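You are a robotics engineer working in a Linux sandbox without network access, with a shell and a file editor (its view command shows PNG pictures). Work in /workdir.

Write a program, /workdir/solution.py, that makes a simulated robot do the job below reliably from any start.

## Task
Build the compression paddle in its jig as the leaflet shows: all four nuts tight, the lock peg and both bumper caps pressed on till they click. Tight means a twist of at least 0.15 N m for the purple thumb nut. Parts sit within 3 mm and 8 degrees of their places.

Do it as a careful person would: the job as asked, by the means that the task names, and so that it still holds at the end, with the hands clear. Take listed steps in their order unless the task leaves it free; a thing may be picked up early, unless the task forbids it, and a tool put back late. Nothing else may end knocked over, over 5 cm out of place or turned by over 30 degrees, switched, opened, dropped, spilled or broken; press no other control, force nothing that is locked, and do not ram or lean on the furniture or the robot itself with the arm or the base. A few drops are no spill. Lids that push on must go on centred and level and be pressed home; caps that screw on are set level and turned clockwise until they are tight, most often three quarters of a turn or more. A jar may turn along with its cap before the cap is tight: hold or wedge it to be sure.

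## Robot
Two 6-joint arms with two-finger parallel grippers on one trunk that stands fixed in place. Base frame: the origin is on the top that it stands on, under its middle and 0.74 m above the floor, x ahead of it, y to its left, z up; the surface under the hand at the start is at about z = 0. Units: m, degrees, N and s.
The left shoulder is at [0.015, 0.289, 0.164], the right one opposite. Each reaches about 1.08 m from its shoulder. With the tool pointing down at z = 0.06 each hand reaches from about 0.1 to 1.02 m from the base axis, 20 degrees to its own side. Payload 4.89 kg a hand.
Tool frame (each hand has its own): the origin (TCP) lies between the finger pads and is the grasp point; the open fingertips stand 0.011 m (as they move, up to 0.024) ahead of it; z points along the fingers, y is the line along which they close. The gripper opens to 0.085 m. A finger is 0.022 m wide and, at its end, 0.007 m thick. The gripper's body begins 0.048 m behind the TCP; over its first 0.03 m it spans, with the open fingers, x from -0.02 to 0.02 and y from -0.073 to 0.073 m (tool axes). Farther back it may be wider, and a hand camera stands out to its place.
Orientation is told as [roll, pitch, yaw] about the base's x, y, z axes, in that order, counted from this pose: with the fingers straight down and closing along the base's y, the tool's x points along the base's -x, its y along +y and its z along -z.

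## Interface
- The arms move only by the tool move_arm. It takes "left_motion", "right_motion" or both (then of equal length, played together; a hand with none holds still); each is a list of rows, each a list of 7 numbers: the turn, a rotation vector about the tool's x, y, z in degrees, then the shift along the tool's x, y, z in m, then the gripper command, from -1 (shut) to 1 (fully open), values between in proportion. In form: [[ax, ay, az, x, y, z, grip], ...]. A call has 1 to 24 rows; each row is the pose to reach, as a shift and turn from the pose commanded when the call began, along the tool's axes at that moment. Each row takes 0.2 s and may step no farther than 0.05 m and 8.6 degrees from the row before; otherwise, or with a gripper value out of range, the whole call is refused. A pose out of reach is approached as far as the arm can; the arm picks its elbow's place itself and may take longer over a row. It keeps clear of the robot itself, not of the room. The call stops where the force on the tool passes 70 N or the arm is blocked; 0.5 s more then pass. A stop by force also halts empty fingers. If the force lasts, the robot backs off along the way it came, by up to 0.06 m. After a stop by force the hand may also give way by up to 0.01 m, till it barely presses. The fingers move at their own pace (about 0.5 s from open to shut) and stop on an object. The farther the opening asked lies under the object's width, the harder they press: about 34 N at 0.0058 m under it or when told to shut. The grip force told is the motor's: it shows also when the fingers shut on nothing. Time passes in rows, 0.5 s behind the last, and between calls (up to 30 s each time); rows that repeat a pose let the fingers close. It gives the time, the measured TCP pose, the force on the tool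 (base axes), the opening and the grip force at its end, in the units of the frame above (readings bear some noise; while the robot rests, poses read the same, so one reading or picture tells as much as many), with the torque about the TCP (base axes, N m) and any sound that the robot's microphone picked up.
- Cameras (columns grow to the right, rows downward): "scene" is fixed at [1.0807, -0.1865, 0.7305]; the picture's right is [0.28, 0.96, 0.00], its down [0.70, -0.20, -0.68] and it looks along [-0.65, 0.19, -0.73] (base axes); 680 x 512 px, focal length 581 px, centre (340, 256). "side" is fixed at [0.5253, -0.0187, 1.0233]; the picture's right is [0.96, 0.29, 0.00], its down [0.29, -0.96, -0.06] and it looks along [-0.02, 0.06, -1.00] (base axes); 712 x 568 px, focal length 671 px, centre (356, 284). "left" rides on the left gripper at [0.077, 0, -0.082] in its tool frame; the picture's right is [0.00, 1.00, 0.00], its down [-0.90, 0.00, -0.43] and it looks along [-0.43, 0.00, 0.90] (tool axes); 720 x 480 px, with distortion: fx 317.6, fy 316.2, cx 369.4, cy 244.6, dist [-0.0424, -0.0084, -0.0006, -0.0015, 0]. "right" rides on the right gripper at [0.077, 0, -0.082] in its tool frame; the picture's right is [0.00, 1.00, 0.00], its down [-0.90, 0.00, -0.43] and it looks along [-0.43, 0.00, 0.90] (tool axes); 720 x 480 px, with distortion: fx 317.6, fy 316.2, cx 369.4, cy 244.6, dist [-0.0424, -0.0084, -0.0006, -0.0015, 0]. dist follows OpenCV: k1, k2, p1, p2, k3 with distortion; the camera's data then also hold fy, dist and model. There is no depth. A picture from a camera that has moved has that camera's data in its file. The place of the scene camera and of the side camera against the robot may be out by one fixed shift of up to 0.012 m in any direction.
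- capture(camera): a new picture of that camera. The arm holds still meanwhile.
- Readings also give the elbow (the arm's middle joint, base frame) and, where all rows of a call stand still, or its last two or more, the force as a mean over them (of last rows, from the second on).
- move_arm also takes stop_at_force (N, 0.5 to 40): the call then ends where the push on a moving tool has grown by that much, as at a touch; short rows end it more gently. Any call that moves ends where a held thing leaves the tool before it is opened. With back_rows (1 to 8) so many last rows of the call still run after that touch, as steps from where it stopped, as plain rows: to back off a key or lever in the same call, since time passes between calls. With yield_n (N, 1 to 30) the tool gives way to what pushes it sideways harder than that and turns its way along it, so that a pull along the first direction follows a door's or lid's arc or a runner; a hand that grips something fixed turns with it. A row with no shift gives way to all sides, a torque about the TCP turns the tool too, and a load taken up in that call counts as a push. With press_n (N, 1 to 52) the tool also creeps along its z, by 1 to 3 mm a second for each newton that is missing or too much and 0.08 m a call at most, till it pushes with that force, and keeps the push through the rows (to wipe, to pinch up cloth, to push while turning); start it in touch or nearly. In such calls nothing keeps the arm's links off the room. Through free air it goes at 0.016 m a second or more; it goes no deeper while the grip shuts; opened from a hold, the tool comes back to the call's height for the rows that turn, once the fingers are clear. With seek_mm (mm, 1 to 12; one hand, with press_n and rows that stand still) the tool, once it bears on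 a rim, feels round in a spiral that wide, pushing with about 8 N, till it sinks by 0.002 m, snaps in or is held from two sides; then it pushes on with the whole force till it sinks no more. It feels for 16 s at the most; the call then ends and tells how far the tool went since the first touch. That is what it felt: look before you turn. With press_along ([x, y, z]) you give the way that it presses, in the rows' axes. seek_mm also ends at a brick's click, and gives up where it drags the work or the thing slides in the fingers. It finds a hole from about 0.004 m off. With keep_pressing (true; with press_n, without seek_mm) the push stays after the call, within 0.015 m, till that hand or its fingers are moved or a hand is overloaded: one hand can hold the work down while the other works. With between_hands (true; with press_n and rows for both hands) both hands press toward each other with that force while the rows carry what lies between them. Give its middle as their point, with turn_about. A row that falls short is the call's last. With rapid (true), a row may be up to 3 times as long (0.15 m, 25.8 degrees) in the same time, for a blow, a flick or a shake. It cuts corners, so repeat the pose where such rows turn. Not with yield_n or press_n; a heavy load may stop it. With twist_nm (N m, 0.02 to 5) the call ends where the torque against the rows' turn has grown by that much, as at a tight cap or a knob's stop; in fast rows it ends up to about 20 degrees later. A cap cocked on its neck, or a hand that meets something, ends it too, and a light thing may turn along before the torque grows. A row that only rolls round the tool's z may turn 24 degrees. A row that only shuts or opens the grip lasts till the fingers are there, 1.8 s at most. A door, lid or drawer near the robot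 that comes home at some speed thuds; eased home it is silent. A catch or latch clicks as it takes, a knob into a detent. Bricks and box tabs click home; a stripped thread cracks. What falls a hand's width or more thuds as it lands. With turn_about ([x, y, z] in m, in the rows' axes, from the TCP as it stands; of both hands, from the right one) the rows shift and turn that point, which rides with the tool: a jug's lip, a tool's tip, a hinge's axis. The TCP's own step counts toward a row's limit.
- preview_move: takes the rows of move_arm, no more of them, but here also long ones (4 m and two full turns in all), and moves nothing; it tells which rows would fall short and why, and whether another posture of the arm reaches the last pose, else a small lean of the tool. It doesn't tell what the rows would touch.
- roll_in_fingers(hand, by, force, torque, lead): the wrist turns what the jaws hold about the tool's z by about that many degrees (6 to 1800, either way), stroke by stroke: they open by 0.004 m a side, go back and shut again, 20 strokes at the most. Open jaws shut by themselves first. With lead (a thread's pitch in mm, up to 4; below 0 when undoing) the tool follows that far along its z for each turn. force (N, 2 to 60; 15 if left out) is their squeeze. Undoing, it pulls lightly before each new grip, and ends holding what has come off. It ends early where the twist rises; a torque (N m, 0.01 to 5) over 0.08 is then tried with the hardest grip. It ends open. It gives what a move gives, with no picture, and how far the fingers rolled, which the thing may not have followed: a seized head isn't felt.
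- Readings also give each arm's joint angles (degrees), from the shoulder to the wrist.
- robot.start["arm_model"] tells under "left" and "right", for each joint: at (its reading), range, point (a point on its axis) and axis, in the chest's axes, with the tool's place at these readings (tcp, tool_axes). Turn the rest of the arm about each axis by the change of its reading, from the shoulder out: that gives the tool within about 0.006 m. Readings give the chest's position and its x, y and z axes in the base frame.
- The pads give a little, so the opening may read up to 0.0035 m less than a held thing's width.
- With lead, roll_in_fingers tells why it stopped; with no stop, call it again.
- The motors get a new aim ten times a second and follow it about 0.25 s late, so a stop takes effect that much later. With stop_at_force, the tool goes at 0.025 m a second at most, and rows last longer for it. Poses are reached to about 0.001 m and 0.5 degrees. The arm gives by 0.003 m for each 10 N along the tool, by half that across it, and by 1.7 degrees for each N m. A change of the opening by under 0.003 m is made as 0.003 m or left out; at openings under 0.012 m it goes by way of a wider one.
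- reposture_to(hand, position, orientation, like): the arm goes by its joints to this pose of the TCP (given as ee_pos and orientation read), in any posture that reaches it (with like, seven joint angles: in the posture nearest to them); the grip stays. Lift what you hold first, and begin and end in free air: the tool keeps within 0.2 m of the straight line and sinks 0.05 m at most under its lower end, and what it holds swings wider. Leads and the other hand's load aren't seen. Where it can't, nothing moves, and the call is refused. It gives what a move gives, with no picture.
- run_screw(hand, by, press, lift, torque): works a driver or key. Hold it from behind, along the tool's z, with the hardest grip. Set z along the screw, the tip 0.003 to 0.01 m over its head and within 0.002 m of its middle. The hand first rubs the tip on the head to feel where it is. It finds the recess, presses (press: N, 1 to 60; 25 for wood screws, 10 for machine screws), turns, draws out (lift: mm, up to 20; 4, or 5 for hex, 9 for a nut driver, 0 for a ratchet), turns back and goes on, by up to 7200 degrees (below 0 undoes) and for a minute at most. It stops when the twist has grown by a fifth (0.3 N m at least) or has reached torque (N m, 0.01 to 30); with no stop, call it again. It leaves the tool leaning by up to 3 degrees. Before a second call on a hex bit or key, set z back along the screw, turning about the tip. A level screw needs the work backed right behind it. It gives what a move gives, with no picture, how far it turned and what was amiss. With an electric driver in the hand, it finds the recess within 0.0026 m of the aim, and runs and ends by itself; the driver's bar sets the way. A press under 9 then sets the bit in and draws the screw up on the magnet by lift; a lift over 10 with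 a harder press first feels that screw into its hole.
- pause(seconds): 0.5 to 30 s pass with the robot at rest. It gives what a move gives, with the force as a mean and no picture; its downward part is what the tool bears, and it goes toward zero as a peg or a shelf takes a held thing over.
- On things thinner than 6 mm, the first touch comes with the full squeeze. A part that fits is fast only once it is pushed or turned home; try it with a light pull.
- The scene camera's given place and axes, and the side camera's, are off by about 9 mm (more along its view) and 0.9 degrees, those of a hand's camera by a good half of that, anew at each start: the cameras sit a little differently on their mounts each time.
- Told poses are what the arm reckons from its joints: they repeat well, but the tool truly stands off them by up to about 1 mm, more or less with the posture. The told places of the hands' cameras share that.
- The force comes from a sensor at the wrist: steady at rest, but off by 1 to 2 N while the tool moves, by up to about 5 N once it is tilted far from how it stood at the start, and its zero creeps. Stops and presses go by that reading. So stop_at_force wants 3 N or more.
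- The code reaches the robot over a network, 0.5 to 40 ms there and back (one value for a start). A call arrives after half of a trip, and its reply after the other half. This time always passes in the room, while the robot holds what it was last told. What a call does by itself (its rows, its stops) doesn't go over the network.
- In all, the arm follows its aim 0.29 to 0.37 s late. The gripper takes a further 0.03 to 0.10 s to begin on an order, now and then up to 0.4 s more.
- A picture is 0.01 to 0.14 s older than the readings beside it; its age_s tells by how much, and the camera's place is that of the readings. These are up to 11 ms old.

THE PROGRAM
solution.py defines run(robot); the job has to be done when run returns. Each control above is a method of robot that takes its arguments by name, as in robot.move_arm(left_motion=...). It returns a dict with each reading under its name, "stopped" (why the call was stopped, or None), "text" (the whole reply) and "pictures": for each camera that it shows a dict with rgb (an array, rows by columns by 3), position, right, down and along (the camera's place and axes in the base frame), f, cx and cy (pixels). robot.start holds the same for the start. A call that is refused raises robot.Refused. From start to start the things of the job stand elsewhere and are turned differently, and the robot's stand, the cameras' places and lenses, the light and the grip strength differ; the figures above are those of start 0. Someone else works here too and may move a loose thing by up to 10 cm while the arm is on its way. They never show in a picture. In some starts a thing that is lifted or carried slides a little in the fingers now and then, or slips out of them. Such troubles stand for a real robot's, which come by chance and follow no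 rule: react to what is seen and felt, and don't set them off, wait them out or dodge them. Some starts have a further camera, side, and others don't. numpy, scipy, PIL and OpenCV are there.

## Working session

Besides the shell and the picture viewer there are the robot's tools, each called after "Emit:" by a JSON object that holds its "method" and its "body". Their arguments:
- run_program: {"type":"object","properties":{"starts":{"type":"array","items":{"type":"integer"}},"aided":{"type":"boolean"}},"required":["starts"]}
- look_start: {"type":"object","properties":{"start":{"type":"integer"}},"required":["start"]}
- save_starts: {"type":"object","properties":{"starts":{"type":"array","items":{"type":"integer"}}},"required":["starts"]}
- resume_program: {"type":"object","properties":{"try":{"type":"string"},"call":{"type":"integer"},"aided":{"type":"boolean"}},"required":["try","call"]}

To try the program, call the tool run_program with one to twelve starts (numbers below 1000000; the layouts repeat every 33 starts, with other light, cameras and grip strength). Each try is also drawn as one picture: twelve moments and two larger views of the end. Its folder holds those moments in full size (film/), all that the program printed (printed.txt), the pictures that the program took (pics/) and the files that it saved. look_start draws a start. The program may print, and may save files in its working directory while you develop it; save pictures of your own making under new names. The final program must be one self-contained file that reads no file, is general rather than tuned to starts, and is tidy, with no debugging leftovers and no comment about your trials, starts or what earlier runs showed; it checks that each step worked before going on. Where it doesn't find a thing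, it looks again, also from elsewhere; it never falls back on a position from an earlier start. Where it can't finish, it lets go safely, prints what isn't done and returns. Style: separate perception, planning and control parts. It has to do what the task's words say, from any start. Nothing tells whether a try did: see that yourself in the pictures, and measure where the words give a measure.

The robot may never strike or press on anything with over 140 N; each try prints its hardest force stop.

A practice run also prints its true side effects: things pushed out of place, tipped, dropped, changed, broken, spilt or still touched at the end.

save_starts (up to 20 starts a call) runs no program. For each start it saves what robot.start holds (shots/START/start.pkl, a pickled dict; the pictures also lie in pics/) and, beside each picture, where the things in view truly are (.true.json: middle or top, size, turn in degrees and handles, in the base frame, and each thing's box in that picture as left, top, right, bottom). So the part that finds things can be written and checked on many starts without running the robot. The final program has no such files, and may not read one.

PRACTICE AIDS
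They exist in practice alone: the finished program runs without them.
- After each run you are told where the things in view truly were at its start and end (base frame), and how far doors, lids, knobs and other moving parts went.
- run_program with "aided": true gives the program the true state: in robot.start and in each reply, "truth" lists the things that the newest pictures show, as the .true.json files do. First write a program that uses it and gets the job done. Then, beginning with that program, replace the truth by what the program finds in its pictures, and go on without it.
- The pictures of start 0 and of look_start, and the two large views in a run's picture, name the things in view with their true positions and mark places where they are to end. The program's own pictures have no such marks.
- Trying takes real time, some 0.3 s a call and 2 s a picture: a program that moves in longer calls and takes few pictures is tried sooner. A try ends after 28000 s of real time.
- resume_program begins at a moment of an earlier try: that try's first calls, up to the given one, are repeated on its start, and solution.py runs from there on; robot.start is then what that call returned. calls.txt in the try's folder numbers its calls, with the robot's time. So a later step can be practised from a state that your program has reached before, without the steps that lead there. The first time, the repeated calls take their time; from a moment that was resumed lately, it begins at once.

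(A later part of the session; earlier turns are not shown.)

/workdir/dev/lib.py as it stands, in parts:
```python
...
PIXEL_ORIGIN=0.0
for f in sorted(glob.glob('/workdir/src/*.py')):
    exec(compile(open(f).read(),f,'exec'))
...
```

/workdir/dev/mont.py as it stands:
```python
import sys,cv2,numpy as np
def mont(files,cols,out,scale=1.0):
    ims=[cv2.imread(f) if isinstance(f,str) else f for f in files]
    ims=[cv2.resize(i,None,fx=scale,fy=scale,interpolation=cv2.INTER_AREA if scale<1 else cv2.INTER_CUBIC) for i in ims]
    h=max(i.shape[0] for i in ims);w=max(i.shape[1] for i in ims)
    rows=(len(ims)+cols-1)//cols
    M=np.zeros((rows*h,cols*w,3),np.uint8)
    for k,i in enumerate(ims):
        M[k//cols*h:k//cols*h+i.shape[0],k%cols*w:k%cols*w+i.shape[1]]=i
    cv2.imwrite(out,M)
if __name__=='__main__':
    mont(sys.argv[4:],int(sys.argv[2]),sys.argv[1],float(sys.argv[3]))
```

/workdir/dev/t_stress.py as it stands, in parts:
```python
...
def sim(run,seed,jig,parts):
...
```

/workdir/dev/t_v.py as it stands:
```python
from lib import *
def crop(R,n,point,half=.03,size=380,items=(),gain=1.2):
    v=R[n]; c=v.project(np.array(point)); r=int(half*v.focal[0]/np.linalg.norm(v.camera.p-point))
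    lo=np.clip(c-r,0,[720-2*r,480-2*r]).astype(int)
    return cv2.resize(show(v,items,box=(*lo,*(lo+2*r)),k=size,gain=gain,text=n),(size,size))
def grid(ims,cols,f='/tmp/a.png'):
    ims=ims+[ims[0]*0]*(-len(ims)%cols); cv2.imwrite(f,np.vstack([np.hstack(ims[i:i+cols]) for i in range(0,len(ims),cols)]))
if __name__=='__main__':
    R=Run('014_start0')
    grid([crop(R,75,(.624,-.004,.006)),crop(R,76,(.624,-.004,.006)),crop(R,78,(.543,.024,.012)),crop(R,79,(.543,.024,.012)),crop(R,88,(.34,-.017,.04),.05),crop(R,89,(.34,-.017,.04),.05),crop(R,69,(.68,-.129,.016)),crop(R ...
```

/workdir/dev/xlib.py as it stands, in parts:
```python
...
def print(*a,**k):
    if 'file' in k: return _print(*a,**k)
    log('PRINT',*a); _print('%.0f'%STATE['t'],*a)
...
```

```bash
cd /workdir && cat src/f_bench.py
```

```text
# ---------------------------------------------------------------------------
# Perception: finding the things, and the model of the bench
# ---------------------------------------------------------------------------
LEAST_SHARE, SURE = 0.5, 0.62
LEAST_SHARE_OF = {PEG: 0.64, CAP: 0.42, RED_PIN: 0.42}
UPRIGHT_BIAS = 0.12  # from some sides a standing and a lying part look alike
NEUTRALS = ("dark", "grey")
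SMALL_SHIFT = freedom_of(x=0.5, y=0.5, yaw=0.4)


class Part:
    """One thing where it was last seen; `quality` tells, from 0 to 1, how well it was recognised."""

    def __init__(self, kind, pose, quality=1.0):
        self.kind, self.pose, self.quality = kind, pose, quality

    @property
    def centre(self):
        return self.pose.at([0, 0, self.kind.height / 2])

    @property
    def bottom(self):
        return self.pose.at(self.kind.shape.corners)[:, 2].min()

    @property
    def upright(self):
        return self.pose.tilt < 30

    @property
    def lying(self):
        return 30 <= self.pose.tilt < 150

    @property
    def screen(self):
        return self.kind.shape, self.pose

    def overlaps(self, other):
        return (flat_distance(self.centre, other.centre) < 0.8 * self.kind.width
                or self.covers(other.centre, [other.kind.colour]))

    def covers(self, xy, colours):
        """Whether a piece in one of these colours lies over the spot."""
        start = self.pose.local([[xy[0], xy[1], -0.01]])
        return any(piece.blocks(start, UP[None] @ self.pose.R, 4 * MM)[0] for name, piece in self.kind.shape.pieces
                   if name in colours and not isinstance(piece, Rim))


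def resting(kind, xy, floor, yaw, tilt=0):
    """The pose of a part on the floor with its middle over xy, and its top tilted toward `yaw`."""
    part = Part(kind, Pose(R=turn(UP, yaw) @ turn(Y_AXIS, tilt)))
    return part.pose.shifted(np.r_[xy[:2] - part.centre[:2], floor - part.bottom])


def best_views(views, point, count):
    """The pictures that show the point best."""
    def rank(view):
        sight = view.camera.p - point
        return (sight @ sight) ** 2 / max(sight[2], 1e-3)
    shown = [view for view in views if view.shows(point)]
    return sorted(shown, key=rank)[:count]


def best_fit(fits):
    return max(fits, key=lambda fit: fit.share)


def attitudes(blob, floor):
    """A round part's ways to rest on this floor, each matched to its patch of colour."""
    kind = blob.kind

    def match(yaw, tilt):
        return blob.match(resting(kind, blob.at_height(floor + kind.radius), floor, yaw, tilt))

    rough = best_fit(match(yaw, kind.lying_tilt) for yaw in range(0, 360 if kind is PEG else 180, 12))
    lying = best_fit(match(bearing(rough.pose.R[:, 2]) + yaw, kind.lying_tilt) for yaw in range(-8, 9, 2))
    return [match(0, 0), lying] + ([match(0, 180)] if kind is PEG else [])


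def bore_first(part, views):
    """The pose of a cap, turned so that its foot is the end with the dark bore."""
    def steepness(view):
        return unit(view.camera.p - part.centre) @ part.pose.R[:, 2]

    view = max(views, key=lambda view: abs(steepness(view)))
    top_seen = steepness(view) > 0
    inner, outer = (view.sample(view.project(part.pose.at(padded(points * MM, top_seen * part.kind.height)))).mean()
                    for points in (ring(0, 2), ring(5, 6.5)))
    if (inner < 0.7 * outer) == top_seen:
        return part.pose @ Pose(UP * part.kind.height, turn(X_AXIS, 180))
    return part.pose


def fit_resting(part, views, reaches, screens):
    """Slide and turn a part on its floor till its edges agree with the pictures."""
    fit = fit_pose(views, part.kind.shape, part.pose, reaches=reaches, screens=screens, pivot=part.centre)
    if part.kind is CAP:
        fit.pose = bore_first(Part(CAP, fit.pose), views)
    return fit


class Bench:
    """What is known of the table and the things on it. `built` holds the jig and the parts in it, by name."""

    def __init__(self):
        self.leaflet = self.table = None
        self.trays, self.loose, self.built = [], [], {}
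        self.clutter = np.zeros((0, 3))

    @property
    def jig(self):
        return self.built[JIG.name].pose

    @property
    def parts(self):
        """All things that take up room; of the glints that look like the peg, only the likeliest counts."""
        doubtful = sorted((part for part in self.loose if part.kind is PEG), key=lambda part: part.quality)[:-1]
        return [part for part in self.loose if part not in doubtful] + list(self.built.values())

    @property
    def screens(self):
        return [(SHEET, self.leaflet @ SHEET_ON_LEAFLET)] if self.leaflet else []

    def screens_round(self, part):
        """The things that may hide this part."""
        near = [other for other in self.parts if other is not part and flat_distance(other.centre, part.centre) < 0.2]
        return self.screens + [other.screen for other in near]

    def wanted(self, kind):
        return PARTS[kind] - sum(part.kind is kind for part in self.built.values())

    def on_table(self, xy, margin=0.0):
        return cv2.pointPolygonTest(self.table, (float(xy[0]), float(xy[1])), True) > margin

    def floor(self, xy):
        """The height at which a small part would rest on this spot."""
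        inside = any(np.all(np.abs(tray.local([xy[0], xy[1], 0])[:2]) < (0.108, 0.138)) for tray in self.trays)
        return max([inside * TRAY_FLOOR] + [part.pose.p[2] + DECKS[part.kind] for part in self.built.values()
                                            if part.kind in DECKS and part.covers(xy, NEUTRALS)])

    def find_jig(self, views, centre, half):
        for _, xy, yaw in TopView(views, centre, half, 4 * MM).search(JIG.pattern, count=1):
            self.built[JIG.name] = Part(JIG, Pose.level((*xy, 0), yaw))

    def follow_jig(self, views, screens=()):
        """Where the jig is seen to have moved, move all that is built with it; tells whether it has."""
        screens = self.screens + list(screens)
        covered = screens + [part.screen for part in self.built.values() if part.kind is not JIG]
        if fit_pose(views, JIG.shape, self.jig, SMALL_SHIFT, reaches=(2,), screens=covered).share > LEAST_SHARE:
            return False
        for _, xy, yaw in TopView(views, self.jig.p, 0.25, 4 * MM).search(JIG.pattern, count=1):
            fit = fit_pose(views, JIG.shape, Pose.level((*xy, 0), yaw), reaches=(12, 6, 3, 2), screens=screens)
            if fit.share > LEAST_SHARE and (flat_distance(fit.pose.p, self.jig.p) > 2 * MM
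                                            or fit.pose.angle_to(self.jig) > 1.5):
                motion = fit.pose @ self.jig.inverse()
                for part in self.built.values():
                    part.pose = motion @ part.pose
                return True
        return False

    def find_leaflet(self, views, centre, half):
        for _, xy, yaw in TopView(views, centre, half, 4 * MM).search(LEAFLET_PATTERN, count=1):
            fit = fit_pose(views, SHEET, Pose.level((*xy, 0), yaw) @ SHEET_ON_LEAFLET, reaches=(10, 6, 4, 3))
            self.leaflet = fit.pose @ SHEET_ON_LEAFLET.inverse()

    def find_furnishings(self, views, centre, half):
        """Find the table's outline, the trays, and any large pink heap."""
        top = TopView(views, centre, half, 4 * MM, self.screens)
        bare = ndimage.binary_opening(top.layer("bare", 0.0) > 0.7, iterations=5)
        labels, _ = ndimage.label(ndimage.binary_dilation(bare, iterations=6))
        largest = labels == 1 + np.argmax(np.bincount(labels.ravel())[1:])
        self.table = cv2.convexHull(top.xy[bare & largest].astype(np.float32))
        self.trays = [fit_pose(views, TRAY, Pose.level((*xy, 0), yaw), screens=self.screens).pose
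                      for _, xy, yaw in top.search(TRAY_PATTERN, count=2)]
        heaps = [(z, ndimage.binary_opening(top.layer("purple", z) > 0.7, iterations=6)) for z in (0.02, 0.04, 0.06)]
        self.clutter = np.concatenate([np.insert(top.xy[::3, ::3][heap[::3, ::3]], 2, z, 1) for z, heap in heaps])

    def update(self, views, centre, half):
        """Bring the loose parts up to date round the centre; returns those that were seen."""
        top = TopView(views, centre, half, 1.5 * MM if half < 0.2 else 2 * MM, self.screens)
        self.loose = [old for old in self.loose if self.wanted(old.kind) and not self.vacated(top, old)]
        seen = []
        for kind in filter(self.wanted, PARTS):
            for part in self.detect(views, top, kind):
                twins = [old for old in self.loose if old.kind is kind and old.overlaps(part)]
                if kind.radius or all(part.quality > 0.6 * old.quality for old in twins):
                    self.loose = [old for old in self.loose if old not in twins] + [part]
                    seen.append(part)
        return [part for part in seen if part in self.loose]

    def forget(self, part):
        self.loose = [other for other in self.loose if other is not part]

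    def recognise(self, part, view):
        """Update the bench round a part from a close picture; returns the part as seen in it, or None."""
        seen = [other for other in self.update([view], part.centre, 0.12) if other.kind is part.kind
                and flat_distance(other.centre, part.centre) < 0.02 and (other.kind is not PEG or other.quality > SURE)]
        if seen:
            return min(seen, key=lambda other: flat_distance(other.centre, part.centre))
        return part if part in self.loose and not part.kind.radius and self.sharpen(part, [view]) else None

    def sharpen(self, part, views):
        """Fit a loose part to close pictures; tells whether they show its edges where they were."""
        if part.kind is PEG and not part.upright:
            return False
        fit = fit_resting(part, views, (4, 3, 2), self.screens_round(part))
        found = fit.share > LEAST_SHARE and fit.agreeing > 25
        if found:
            part.pose = fit.pose
        return found

    def detect(self, views, top, kind):
        others = list(self.built.values()) + [part for part in self.loose if part.kind.width > 1.5 * kind.width
                                              or part.kind is ARM and kind is PEG]
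        found = []
        for score, xy, yaw in top.search(kind.pattern, 2 * MM, 24 if kind is PEG else 10):
            best = best_views(views, np.r_[xy, kind.height], 2)
            if not best or not self.lies_in_the_open(top, kind, xy):
                continue
            fit = self.settle_round(best, kind, xy) if kind.radius else self.settle_long(best, kind, xy, yaw)
            part = Part(kind, fit.pose, score * fit.share)
            taken = any(other.covers(part.centre, NEUTRALS if kind is PEG else [kind.colour]) for other in others)
            if fit.share > LEAST_SHARE_OF.get(kind, LEAST_SHARE) and not taken:
                found += [] if any(part.overlaps(other) for other in found) else [part]
        return found

    def settle_long(self, views, kind, xy, yaw):
        """Turn the find of a pattern into a fitted pose."""
        return best_fit(fit_resting(Part(kind, resting(kind, xy, self.floor(xy), yaw + flip)), views, (8, 5, 3, 2),
                                    self.screens) for flip in ((0, 180) if kind.two_ended else (0,)))

    def settle_round(self, views, kind, xy):
        """Find how a round part rests, and on which of the floors along the line of sight."""
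        blob = Blob(views[0], kind, np.r_[xy, 0.016])
        spots = [blob.at_height(z + kind.radius) for z in np.arange(0, 0.055, 2 * MM)]
        floors = {floor for spot in spots if abs((floor := self.floor(spot)) + kind.radius - spot[2]) < 1.1 * MM}
        fits = [fit for floor in floors or [self.floor(xy)] for fit in attitudes(blob, floor)]
        if kind is PEG:
            return best_fit(fits)
        by_edges = [fit_resting(Part(kind, fit.pose), views, (4, 3, 2), self.screens) for fit in fits]
        return by_edges[np.argmax([2 * edges.share + fit.share + UPRIGHT_BIAS * Part(kind, fit.pose).upright
                                   for edges, fit in zip(by_edges, fits)])]

    def lies_in_the_open(self, top, kind, xy):
        """A part lies on the table, in front of the leaflet; a small one has bare ground round it, or the jig."""
        x, y, _ = self.leaflet.local([xy[0], xy[1], 0])
        if not self.on_table(xy, -0.01) or np.hypot(*xy) < 0.065 or abs(x) < 0.215 and y < 0.003:
            return False
        if not kind.radius or kind is not PEG and flat_distance(xy, self.jig.p) < 0.14:
            return True
        return top.read(top.layer("bare", 2 * MM), xy + ring(20, 28) * MM).mean() > 0.3

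    def vacated(self, top, part):
        middle = part.centre[:2] + ring(0, 4) * MM
        if part.kind is CUP:
            middle = np.concatenate([middle + s * 0.05 * part.pose.R[:2, 0] for s in SIDES])
        return top.read(top.layer("bare", round(part.centre[2] + 0.004, 2)), middle).mean() > 0.85

    def refit(self, name, views, screens=()):
        """Bring the pose of the jig, or of a part in it, up to date; tells whether the pictures show it there."""
        part = self.built[name]
        fit = fit_pose(views, part.kind.shape, part.pose, SMALL_SHIFT, reaches=(4, 3, 2),
                       screens=self.screens_round(part) + list(screens))
        found = fit.share > LEAST_SHARE and fit.agreeing > 30
        if found:
            part.pose = fit.pose
        return found
```

```bash
cd /workdir/dev && sed -i "s#for f in sorted(glob.glob('/workdir/src/\*.py')):#import os\nfor f in sorted(glob.glob(os.environ.get('SRC','/workdir/src')+'/*.py')):#" lib.py && cat > t_s2.py <<'E'
from t_stress import *
for run,seed in (('024_start112',117),('024_start122',122),('025_start24',125),('025_start30',131)): sim(run,seed,0,1)
print('end')
E
(SRC=/workdir/dev/src_ctx9 python3 t_s2.py > /tmp/o.txt 2>&1 &) ; python3 t_s2.py; sleep 5; echo OLD; cat /tmp/o.txt
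```

```text
024_start112 117 jig [290. -93.] 8s lock peg NOPLAN [ -6. 146.] r0.28 t94;
024_start122 122 jig [354. -57.] 11s block NOROUTE[1, 1, 0] vp1 [ 424. -392.] r0.89 t0;
025_start24 125 jig [353. -57.] 8s block NOPLAN [ 449. -390.] r0.90 t0;
025_start30 131 jig [404.  -4.] 9s left arm NOPLAN [ 530. -225.] r0.80 t0;
end
OLD
024_start112 117 jig [290. -93.] 8s lock peg NOPLAN [ -6. 146.] r0.28 t94;
024_start122 122 jig [354. -57.] 10s block NOROUTE[1, 1, 0] vp1 [ 424. -392.] r0.89 t0;
025_start24 125 jig [353. -57.] 9s block NOPLAN [ 449. -390.] r0.90 t0;
025_start30 131 jig [404.  -4.] 8s left arm NOPLAN [ 530. -225.] r0.80 t0;
end
```

```bash
cd /workdir && cat src/0_head.py src/a_geometry.py src/b_shapes.py src/bb_colour.py
```

```text
"""Builds the compression paddle in its jig, in the order of the leaflet.

Perception finds things in the hand cameras' pictures and keeps a model of the bench. Planning chooses grasps and
routes that keep the whole arm clear of that model. Control moves one hand. The job ties them together and checks
each step before it goes on.
"""
import re
from functools import cached_property, lru_cache
from itertools import islice, product

import cv2
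import numpy as np
from scipy import ndimage
from scipy.spatial import cKDTree
from scipy.spatial.transform import Rotation

# ---------------------------------------------------------------------------
# Geometry
# ---------------------------------------------------------------------------
MM = 0.001
X_AXIS, Y_AXIS, UP = np.eye(3)
FINGERS_DOWN = np.diag([-1.0, 1.0, -1.0])
SIDES = (-1, 1)


def unit(v):
    v = np.asarray(v, float)
    return v / np.linalg.norm(v, axis=-1, keepdims=True)


def wrap(degrees):
    return (degrees + 180.0) % 360.0 - 180.0


def heading(degrees):
    return np.array([np.cos(np.radians(degrees)), np.sin(np.radians(degrees)), 0.0])


def bearing(v):
    return float(np.degrees(np.arctan2(v[1], v[0])))


def turn(axis, degrees):
    return Rotation.from_rotvec(np.asarray(axis, float) * np.radians(degrees)).as_matrix()


def flat_distance(a, b):
    return float(np.hypot(a[0] - b[0], a[1] - b[1]))


def padded(rows, value):
    return np.c_[rows, np.full(len(rows), value)]


class Pose:
    """A rigid placement: axes R (columns) and origin p."""

    def __init__(self, p=(0, 0, 0), R=None):
        self.p = np.array(p, float)
        self.R = np.eye(3) if R is None else np.array(R, float)

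    @staticmethod
    def level(p, yaw=0.0):
        return Pose(p, turn(UP, yaw))

    def __matmul__(self, other):
        return Pose(self.at(other.p), self.R @ other.R)

    def at(self, points):
        return np.asarray(points, float) @ self.R.T + self.p

    def local(self, points):
        return (np.asarray(points, float) - self.p) @ self.R

    def inverse(self):
        return Pose(-self.p @ self.R, self.R.T)

    def shifted(self, shift):
        return Pose(self.p + shift, self.R)

    def raised(self, height):
        return self.shifted(UP * height)

    def at_height(self, z):
        return Pose([self.p[0], self.p[1], z], self.R)

    def nudged(self, step):
        """Shift by step[:3] and turn by step[3:] (radians) about the origin, in the outer axes."""
        return Pose(self.p + step[:3], Rotation.from_rotvec(step[3:]).as_matrix() @ self.R)

    def angle_to(self, other):
        return float(np.degrees(Rotation.from_matrix(self.R.T @ other.R).magnitude()))

    @property
    def yaw(self):
        return bearing(self.R[:, 0])

    @property
    def tilt(self):
        return float(np.degrees(np.arccos(np.clip(self.R[2, 2], -1, 1))))


# ---------------------------------------------------------------------------
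# Shapes: solids with sampled edges, to be matched against pictures
# ---------------------------------------------------------------------------
class Edges:
    """Points on edges, with the edge's direction, the two faces that meet there, and the way out of face A."""
    FIELDS = ("point", "along", "face_a", "face_b", "out")

    def __init__(self, point, along, face_a, face_b, out):
        self.point = np.atleast_2d(np.asarray(point, float))
        self.along, self.face_a, self.face_b, self.out = (
            np.broadcast_to(v, self.point.shape) for v in (along, face_a, face_b, out))

    @staticmethod
    def join(items):
        return Edges(*(np.concatenate([getattr(e, f) for e in items]) for f in Edges.FIELDS))

    def __getitem__(self, chosen):
        return Edges(*(getattr(self, f)[chosen] for f in Edges.FIELDS))


def spaced(length, spacing):
    count = max(2, int(length / spacing + 0.37))
    return (np.arange(count) + 0.5) / count


def straight_edge(a, b, face_a, face_b, spacing, trim):
    a, b = np.asarray(a, float), np.asarray(b, float)
    length = np.linalg.norm(b - a)
    trim = min(trim, 0.3 * length)
    s = trim + spaced(length - 2 * trim, spacing) * (length - 2 * trim)
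    return Edges(a + np.outer(s, unit(b - a)), unit(b - a), face_a, face_b, face_b)


def round_edge(x, y, z, radius, face_z, spacing, bore=False):
    angle = 2 * np.pi * spaced(2 * np.pi * radius, spacing)
    radial = np.c_[np.cos(angle), np.sin(angle), 0 * angle]
    side = -radial if bore else radial
    return Edges(radial * radius + [x, y, z], np.cross(UP, radial), UP * face_z, side, side)


def slab_span(origin, direction, low, high):
    with np.errstate(divide="ignore", invalid="ignore"):
        a, b = (low - origin) / direction, (high - origin) / direction
    return np.minimum(a, b), np.maximum(a, b)


class Box:
    """Sizes in mm. `edges` is "top" (round the top face), "skyline" (those of them on the outline), "all" or "none"."""

    def __init__(self, x, y, z, edges="all", spacing=2.0, trim=1.0):
        self.low, self.high = (np.array(v, float) * MM for v in zip(sorted(x), sorted(y), sorted(z)))
        self.mode, self.spacing, self.trim = edges, spacing * MM, trim * MM

    def edges(self, eye):
        if self.mode == "none":
            return []
        (x0, y0, z0), (x1, y1, z1) = self.low, self.high
        corners = [(x0, y0), (x1, y0), (x1, y1), (x0, y1)]
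        sides = [-Y_AXIS, X_AXIS, Y_AXIS, -X_AXIS]
        found = []
        for i, (a, b) in enumerate(zip(corners, corners[1:] + corners[:1])):
            if self.mode != "skyline" or sides[i] @ (eye - (*a, z1)) < 0:
                found.append(straight_edge((*a, z1), (*b, z1), UP, sides[i], self.spacing, self.trim))
            if self.mode == "all":
                found.append(straight_edge((*a, z0), (*b, z0), sides[i], -UP, self.spacing, self.trim))
                for one, two in ((sides[i], sides[i - 1]), (sides[i - 1], sides[i])):
                    if one @ (eye - (*a, z0)) > 0 >= two @ (eye - (*a, z0)):
                        found.append(straight_edge((*a, z0), (*a, z1), one, two, self.spacing, self.trim))
        return found

    def blocks(self, start, direction, margin):
        near, far = slab_span(start, direction, self.low - margin, self.high + margin)
        return np.maximum(np.nanmax(near, axis=1), 0) < np.minimum(np.nanmin(far, axis=1), 1)

    def corners(self):
        return np.array(list(product(*zip(self.low, self.high))))

    def skin(self, spacing):
        counts = np.ceil((self.high - self.low) / spacing).astype(int) + 1
        points = np.array(list(product(*map(np.linspace, self.low, self.high, counts))))
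        return points[np.any((points == self.low) | (points == self.high), axis=1)]


class Cylinder:
    """Upright in its part's frame; sizes in mm. `edges` is "top", "sides", "all" or "none"."""

    def __init__(self, x, y, radius, z, edges="all", spacing=1.0, open_top=False):
        self.centre, self.radius, self.z = np.array([x, y]) * MM, radius * MM, np.array(z) * MM
        self.mode, self.spacing, self.ends = edges, spacing * MM, self.z[:1] if open_top else self.z

    def edges(self, eye):
        found = []
        for z, outward in zip(self.z, SIDES):
            if self.mode == "all" or self.mode == "top" and outward > 0:
                rim = round_edge(*self.centre, z, self.radius, outward, self.spacing)
                faces_eye = self.mode == "top" or outward * (eye[2] - z) > 0.1 * np.linalg.norm(eye)
                found.append(rim if faces_eye else Edges(rim.point, rim.along, rim.face_b, rim.face_a, rim.face_a))
        offset = eye[:2] - self.centre
        reach = np.linalg.norm(offset)
        if self.mode in ("sides", "all") and reach > 1.5 * self.radius:
            for sign in (-1, 1):
                radial = heading(bearing(offset) + sign * np.degrees(np.arccos(self.radius / reach)))
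                base = np.r_[self.centre, 0] + radial * self.radius
                line = straight_edge(base + UP * self.z[0], base + UP * self.z[1], unit(np.r_[offset, 0]), radial,
                                     self.spacing, 0.5 * MM)
                found.append(Edges(line.point, line.along, line.face_a, -line.face_a, radial))
        return found

    def blocks(self, start, direction, margin):
        o, d = start[:, :2] - self.centre, direction[:, :2]
        a = np.maximum((d * d).sum(1), 1e-12)
        b = (o * d).sum(1)
        square = b * b - a * ((o * o).sum(1) - (self.radius + margin) ** 2)
        root = np.sqrt(np.maximum(square, 0))
        near, far = slab_span(start[:, 2], direction[:, 2], self.z[0] - margin, self.z[1] + margin)
        near, far = np.maximum(near, (-b - root) / a), np.minimum(far, (-b + root) / a)
        return (square > 0) & (np.maximum(near, 0) < np.minimum(far, 1))

    def corners(self):
        return np.concatenate([round_edge(*self.centre, z, self.radius, 1, self.radius / 4).point for z in self.z])

    def skin(self, spacing):
        heights = np.linspace(*self.z, int(np.ceil((self.z[1] - self.z[0]) / spacing)) + 1)
        rings = [(z, self.radius) for z in heights] + list(product(self.ends, np.arange(0, self.radius, spacing)))
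        return np.concatenate([round_edge(*self.centre, z, radius, 1, spacing).point for z, radius in rings])


class Rim:
    """A circle on an upward face: the mouth of a bore, or the outer edge of a ring. Sizes in mm."""

    def __init__(self, x, y, radius, z, bore=True, spacing=1.0):
        self.circle = round_edge(x * MM, y * MM, z * MM, radius * MM, 1, spacing * MM, bore)

    def edges(self, eye):
        return [self.circle]


def turned_surface(profile, spacing=1.0):
    """Points, normals and areas on the surface whose profile runs through these radii and heights (mm)."""
    rows = []
    for a, b in zip(np.array(profile[:-1], float), np.array(profile[1:], float)):
        length, (outward, upward) = np.linalg.norm(b - a), unit(b - a)
        shares = spaced(length, spacing)
        for radius, z in a + np.outer(shares, b - a):
            radial = round_edge(0, 0, 0, 1, 1, spacing / radius).point
            area = 2 * np.pi * radius * length / (len(radial) * len(shares)) * MM ** 2
            rows.append(padded(np.c_[(radial * radius + UP * z) * MM, radial * upward - UP * outward], area))
    return np.split(np.concatenate(rows), [3, 6], axis=1)


class Shape:
    """A thing's solids and rims, each with the name of its colour."""

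    def __init__(self, *pieces, spacing=4.0):
        self.pieces, self.spacing = pieces, spacing * MM
        self.solids = [piece for _, piece in pieces if not isinstance(piece, Rim)]

    @cached_property
    def skin(self):
        return np.concatenate([solid.skin(self.spacing) for solid in self.solids])

    @cached_property
    def corners(self):
        return np.concatenate([solid.corners() for solid in self.solids])

    @cached_property
    def bounds(self):
        """The low and the high corners of the boxes round the solids."""
        corners = [solid.corners() for solid in self.solids]
        return np.array([c.min(0) for c in corners]), np.array([c.max(0) for c in corners])

    def hides(self, points, eye, margin=0.0, skip=None):
        hidden = np.zeros(len(points), bool)
        for solid in self.solids:
            if solid is not skip:
                hidden |= solid.blocks(points, eye - points, margin)
        return hidden

    def visible_edges(self, eye):
        """The edges seen from `eye` (in the part's frame), and the colour on the face A side of each point."""
        found, colours = [Edges(np.zeros((0, 3)), UP, UP, UP, UP)], []
        for colour, solid in self.pieces:
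            items = solid.edges(eye)
            if not items:
                continue
            edges = Edges.join(items)
            sight = unit(eye - edges.point)
            edges = edges[(edges.face_a * sight).sum(1) > 0.08]
            if colour != "clear":
                start = edges.point + 0.8 * MM * unit(eye - edges.point)
                edges = edges[~self.hides(start, eye, 0.2 * MM, skip=solid)]
            found.append(edges)
            colours += [colour] * len(edges.point)
        return Edges.join(found), np.array(colours)


# ---------------------------------------------------------------------------
# Perception: colours, balanced on the green table top
# ---------------------------------------------------------------------------
TABLE_RGB = np.array([125.0, 152.0, 138.0])
LUMA = np.array([0.299, 0.587, 0.114])
HUES = {  # middle hue, half width, least saturation
    "orange": (22, 11, 0.50),
    "red": (358, 12, 0.52),
    "yellow": (49, 12, 0.48),
    "teal": (176, 14, 0.42),
    "purple": (312, 36, 0.19),
    "blue": (216, 15, 0.33),
}


def ramp(value, zero, one):
    return np.clip((value - zero) / (one - zero), 0, 1)


def table_gain(pictures):
    """The factors for red, green and blue that give the table its standard colour."""
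    pixels = np.concatenate([rgb[::6, ::6].reshape(-1, 3) for rgb in pictures]).astype(float)
    red, green, blue = pixels.T
    chosen = (green > 1.08 * red) & (green > blue) & (red > 0.62 * green) & (green > 50)
    return TABLE_RGB / np.median(pixels[chosen], axis=0) if chosen.sum() > 100 else np.ones(3)


def membership(colour, rgb):
    """How much, from 0 to 1, each pixel has the named colour."""
    hsv = cv2.cvtColor(np.ascontiguousarray(rgb, np.float32).reshape(1, -1, 3), cv2.COLOR_RGB2HSV)
    hue, saturation, value = np.moveaxis(hsv.reshape(rgb.shape), -1, 0)
    if colour in HUES:
        middle, width, least = HUES[colour]
        return (ramp(np.abs(wrap(hue - middle)), width + 4, width - 2) * ramp(saturation, least - 0.08, least + 0.06)
                * ramp(value, 12, 24))
    green = ramp((rgb[..., 1] - 0.5 * (rgb[..., 0] + rgb[..., 2])) / (value + 10), 0.05, 0.10)
    if colour == "table":
        return green * ramp(saturation, 0.42, 0.32) * ramp(value, 35, 55)
    neutral = ramp(saturation, 0.34, 0.22) * (1 - green)
    if colour == "dark":
        return neutral * ramp(value, 135, 105)
    return neutral * ramp(value, 35, 60)


def edge_belief(colour, inner, outer):
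    """How much the colours on both sides of a step look like the end of a face of this colour."""
    fall = (inner - outer) @ LUMA
    if colour == "clear":
        return ramp(fall, 0, 6)
    if colour == "steel":
        return np.maximum(membership("grey", inner), ramp(fall, -2, -10))
    inside = membership(colour, inner)
    if colour == "dark":
        return inside * ramp(fall, -5, -25)
    if colour == "grey":
        return inside * np.maximum(ramp(fall, -2, 12), 0.4 * ramp(np.abs(fall), 4, 20))
    return inside * np.maximum(1 - membership("grey" if colour == "paper" else colour, outer), 0.35 * ramp(fall, 3, 12))
```

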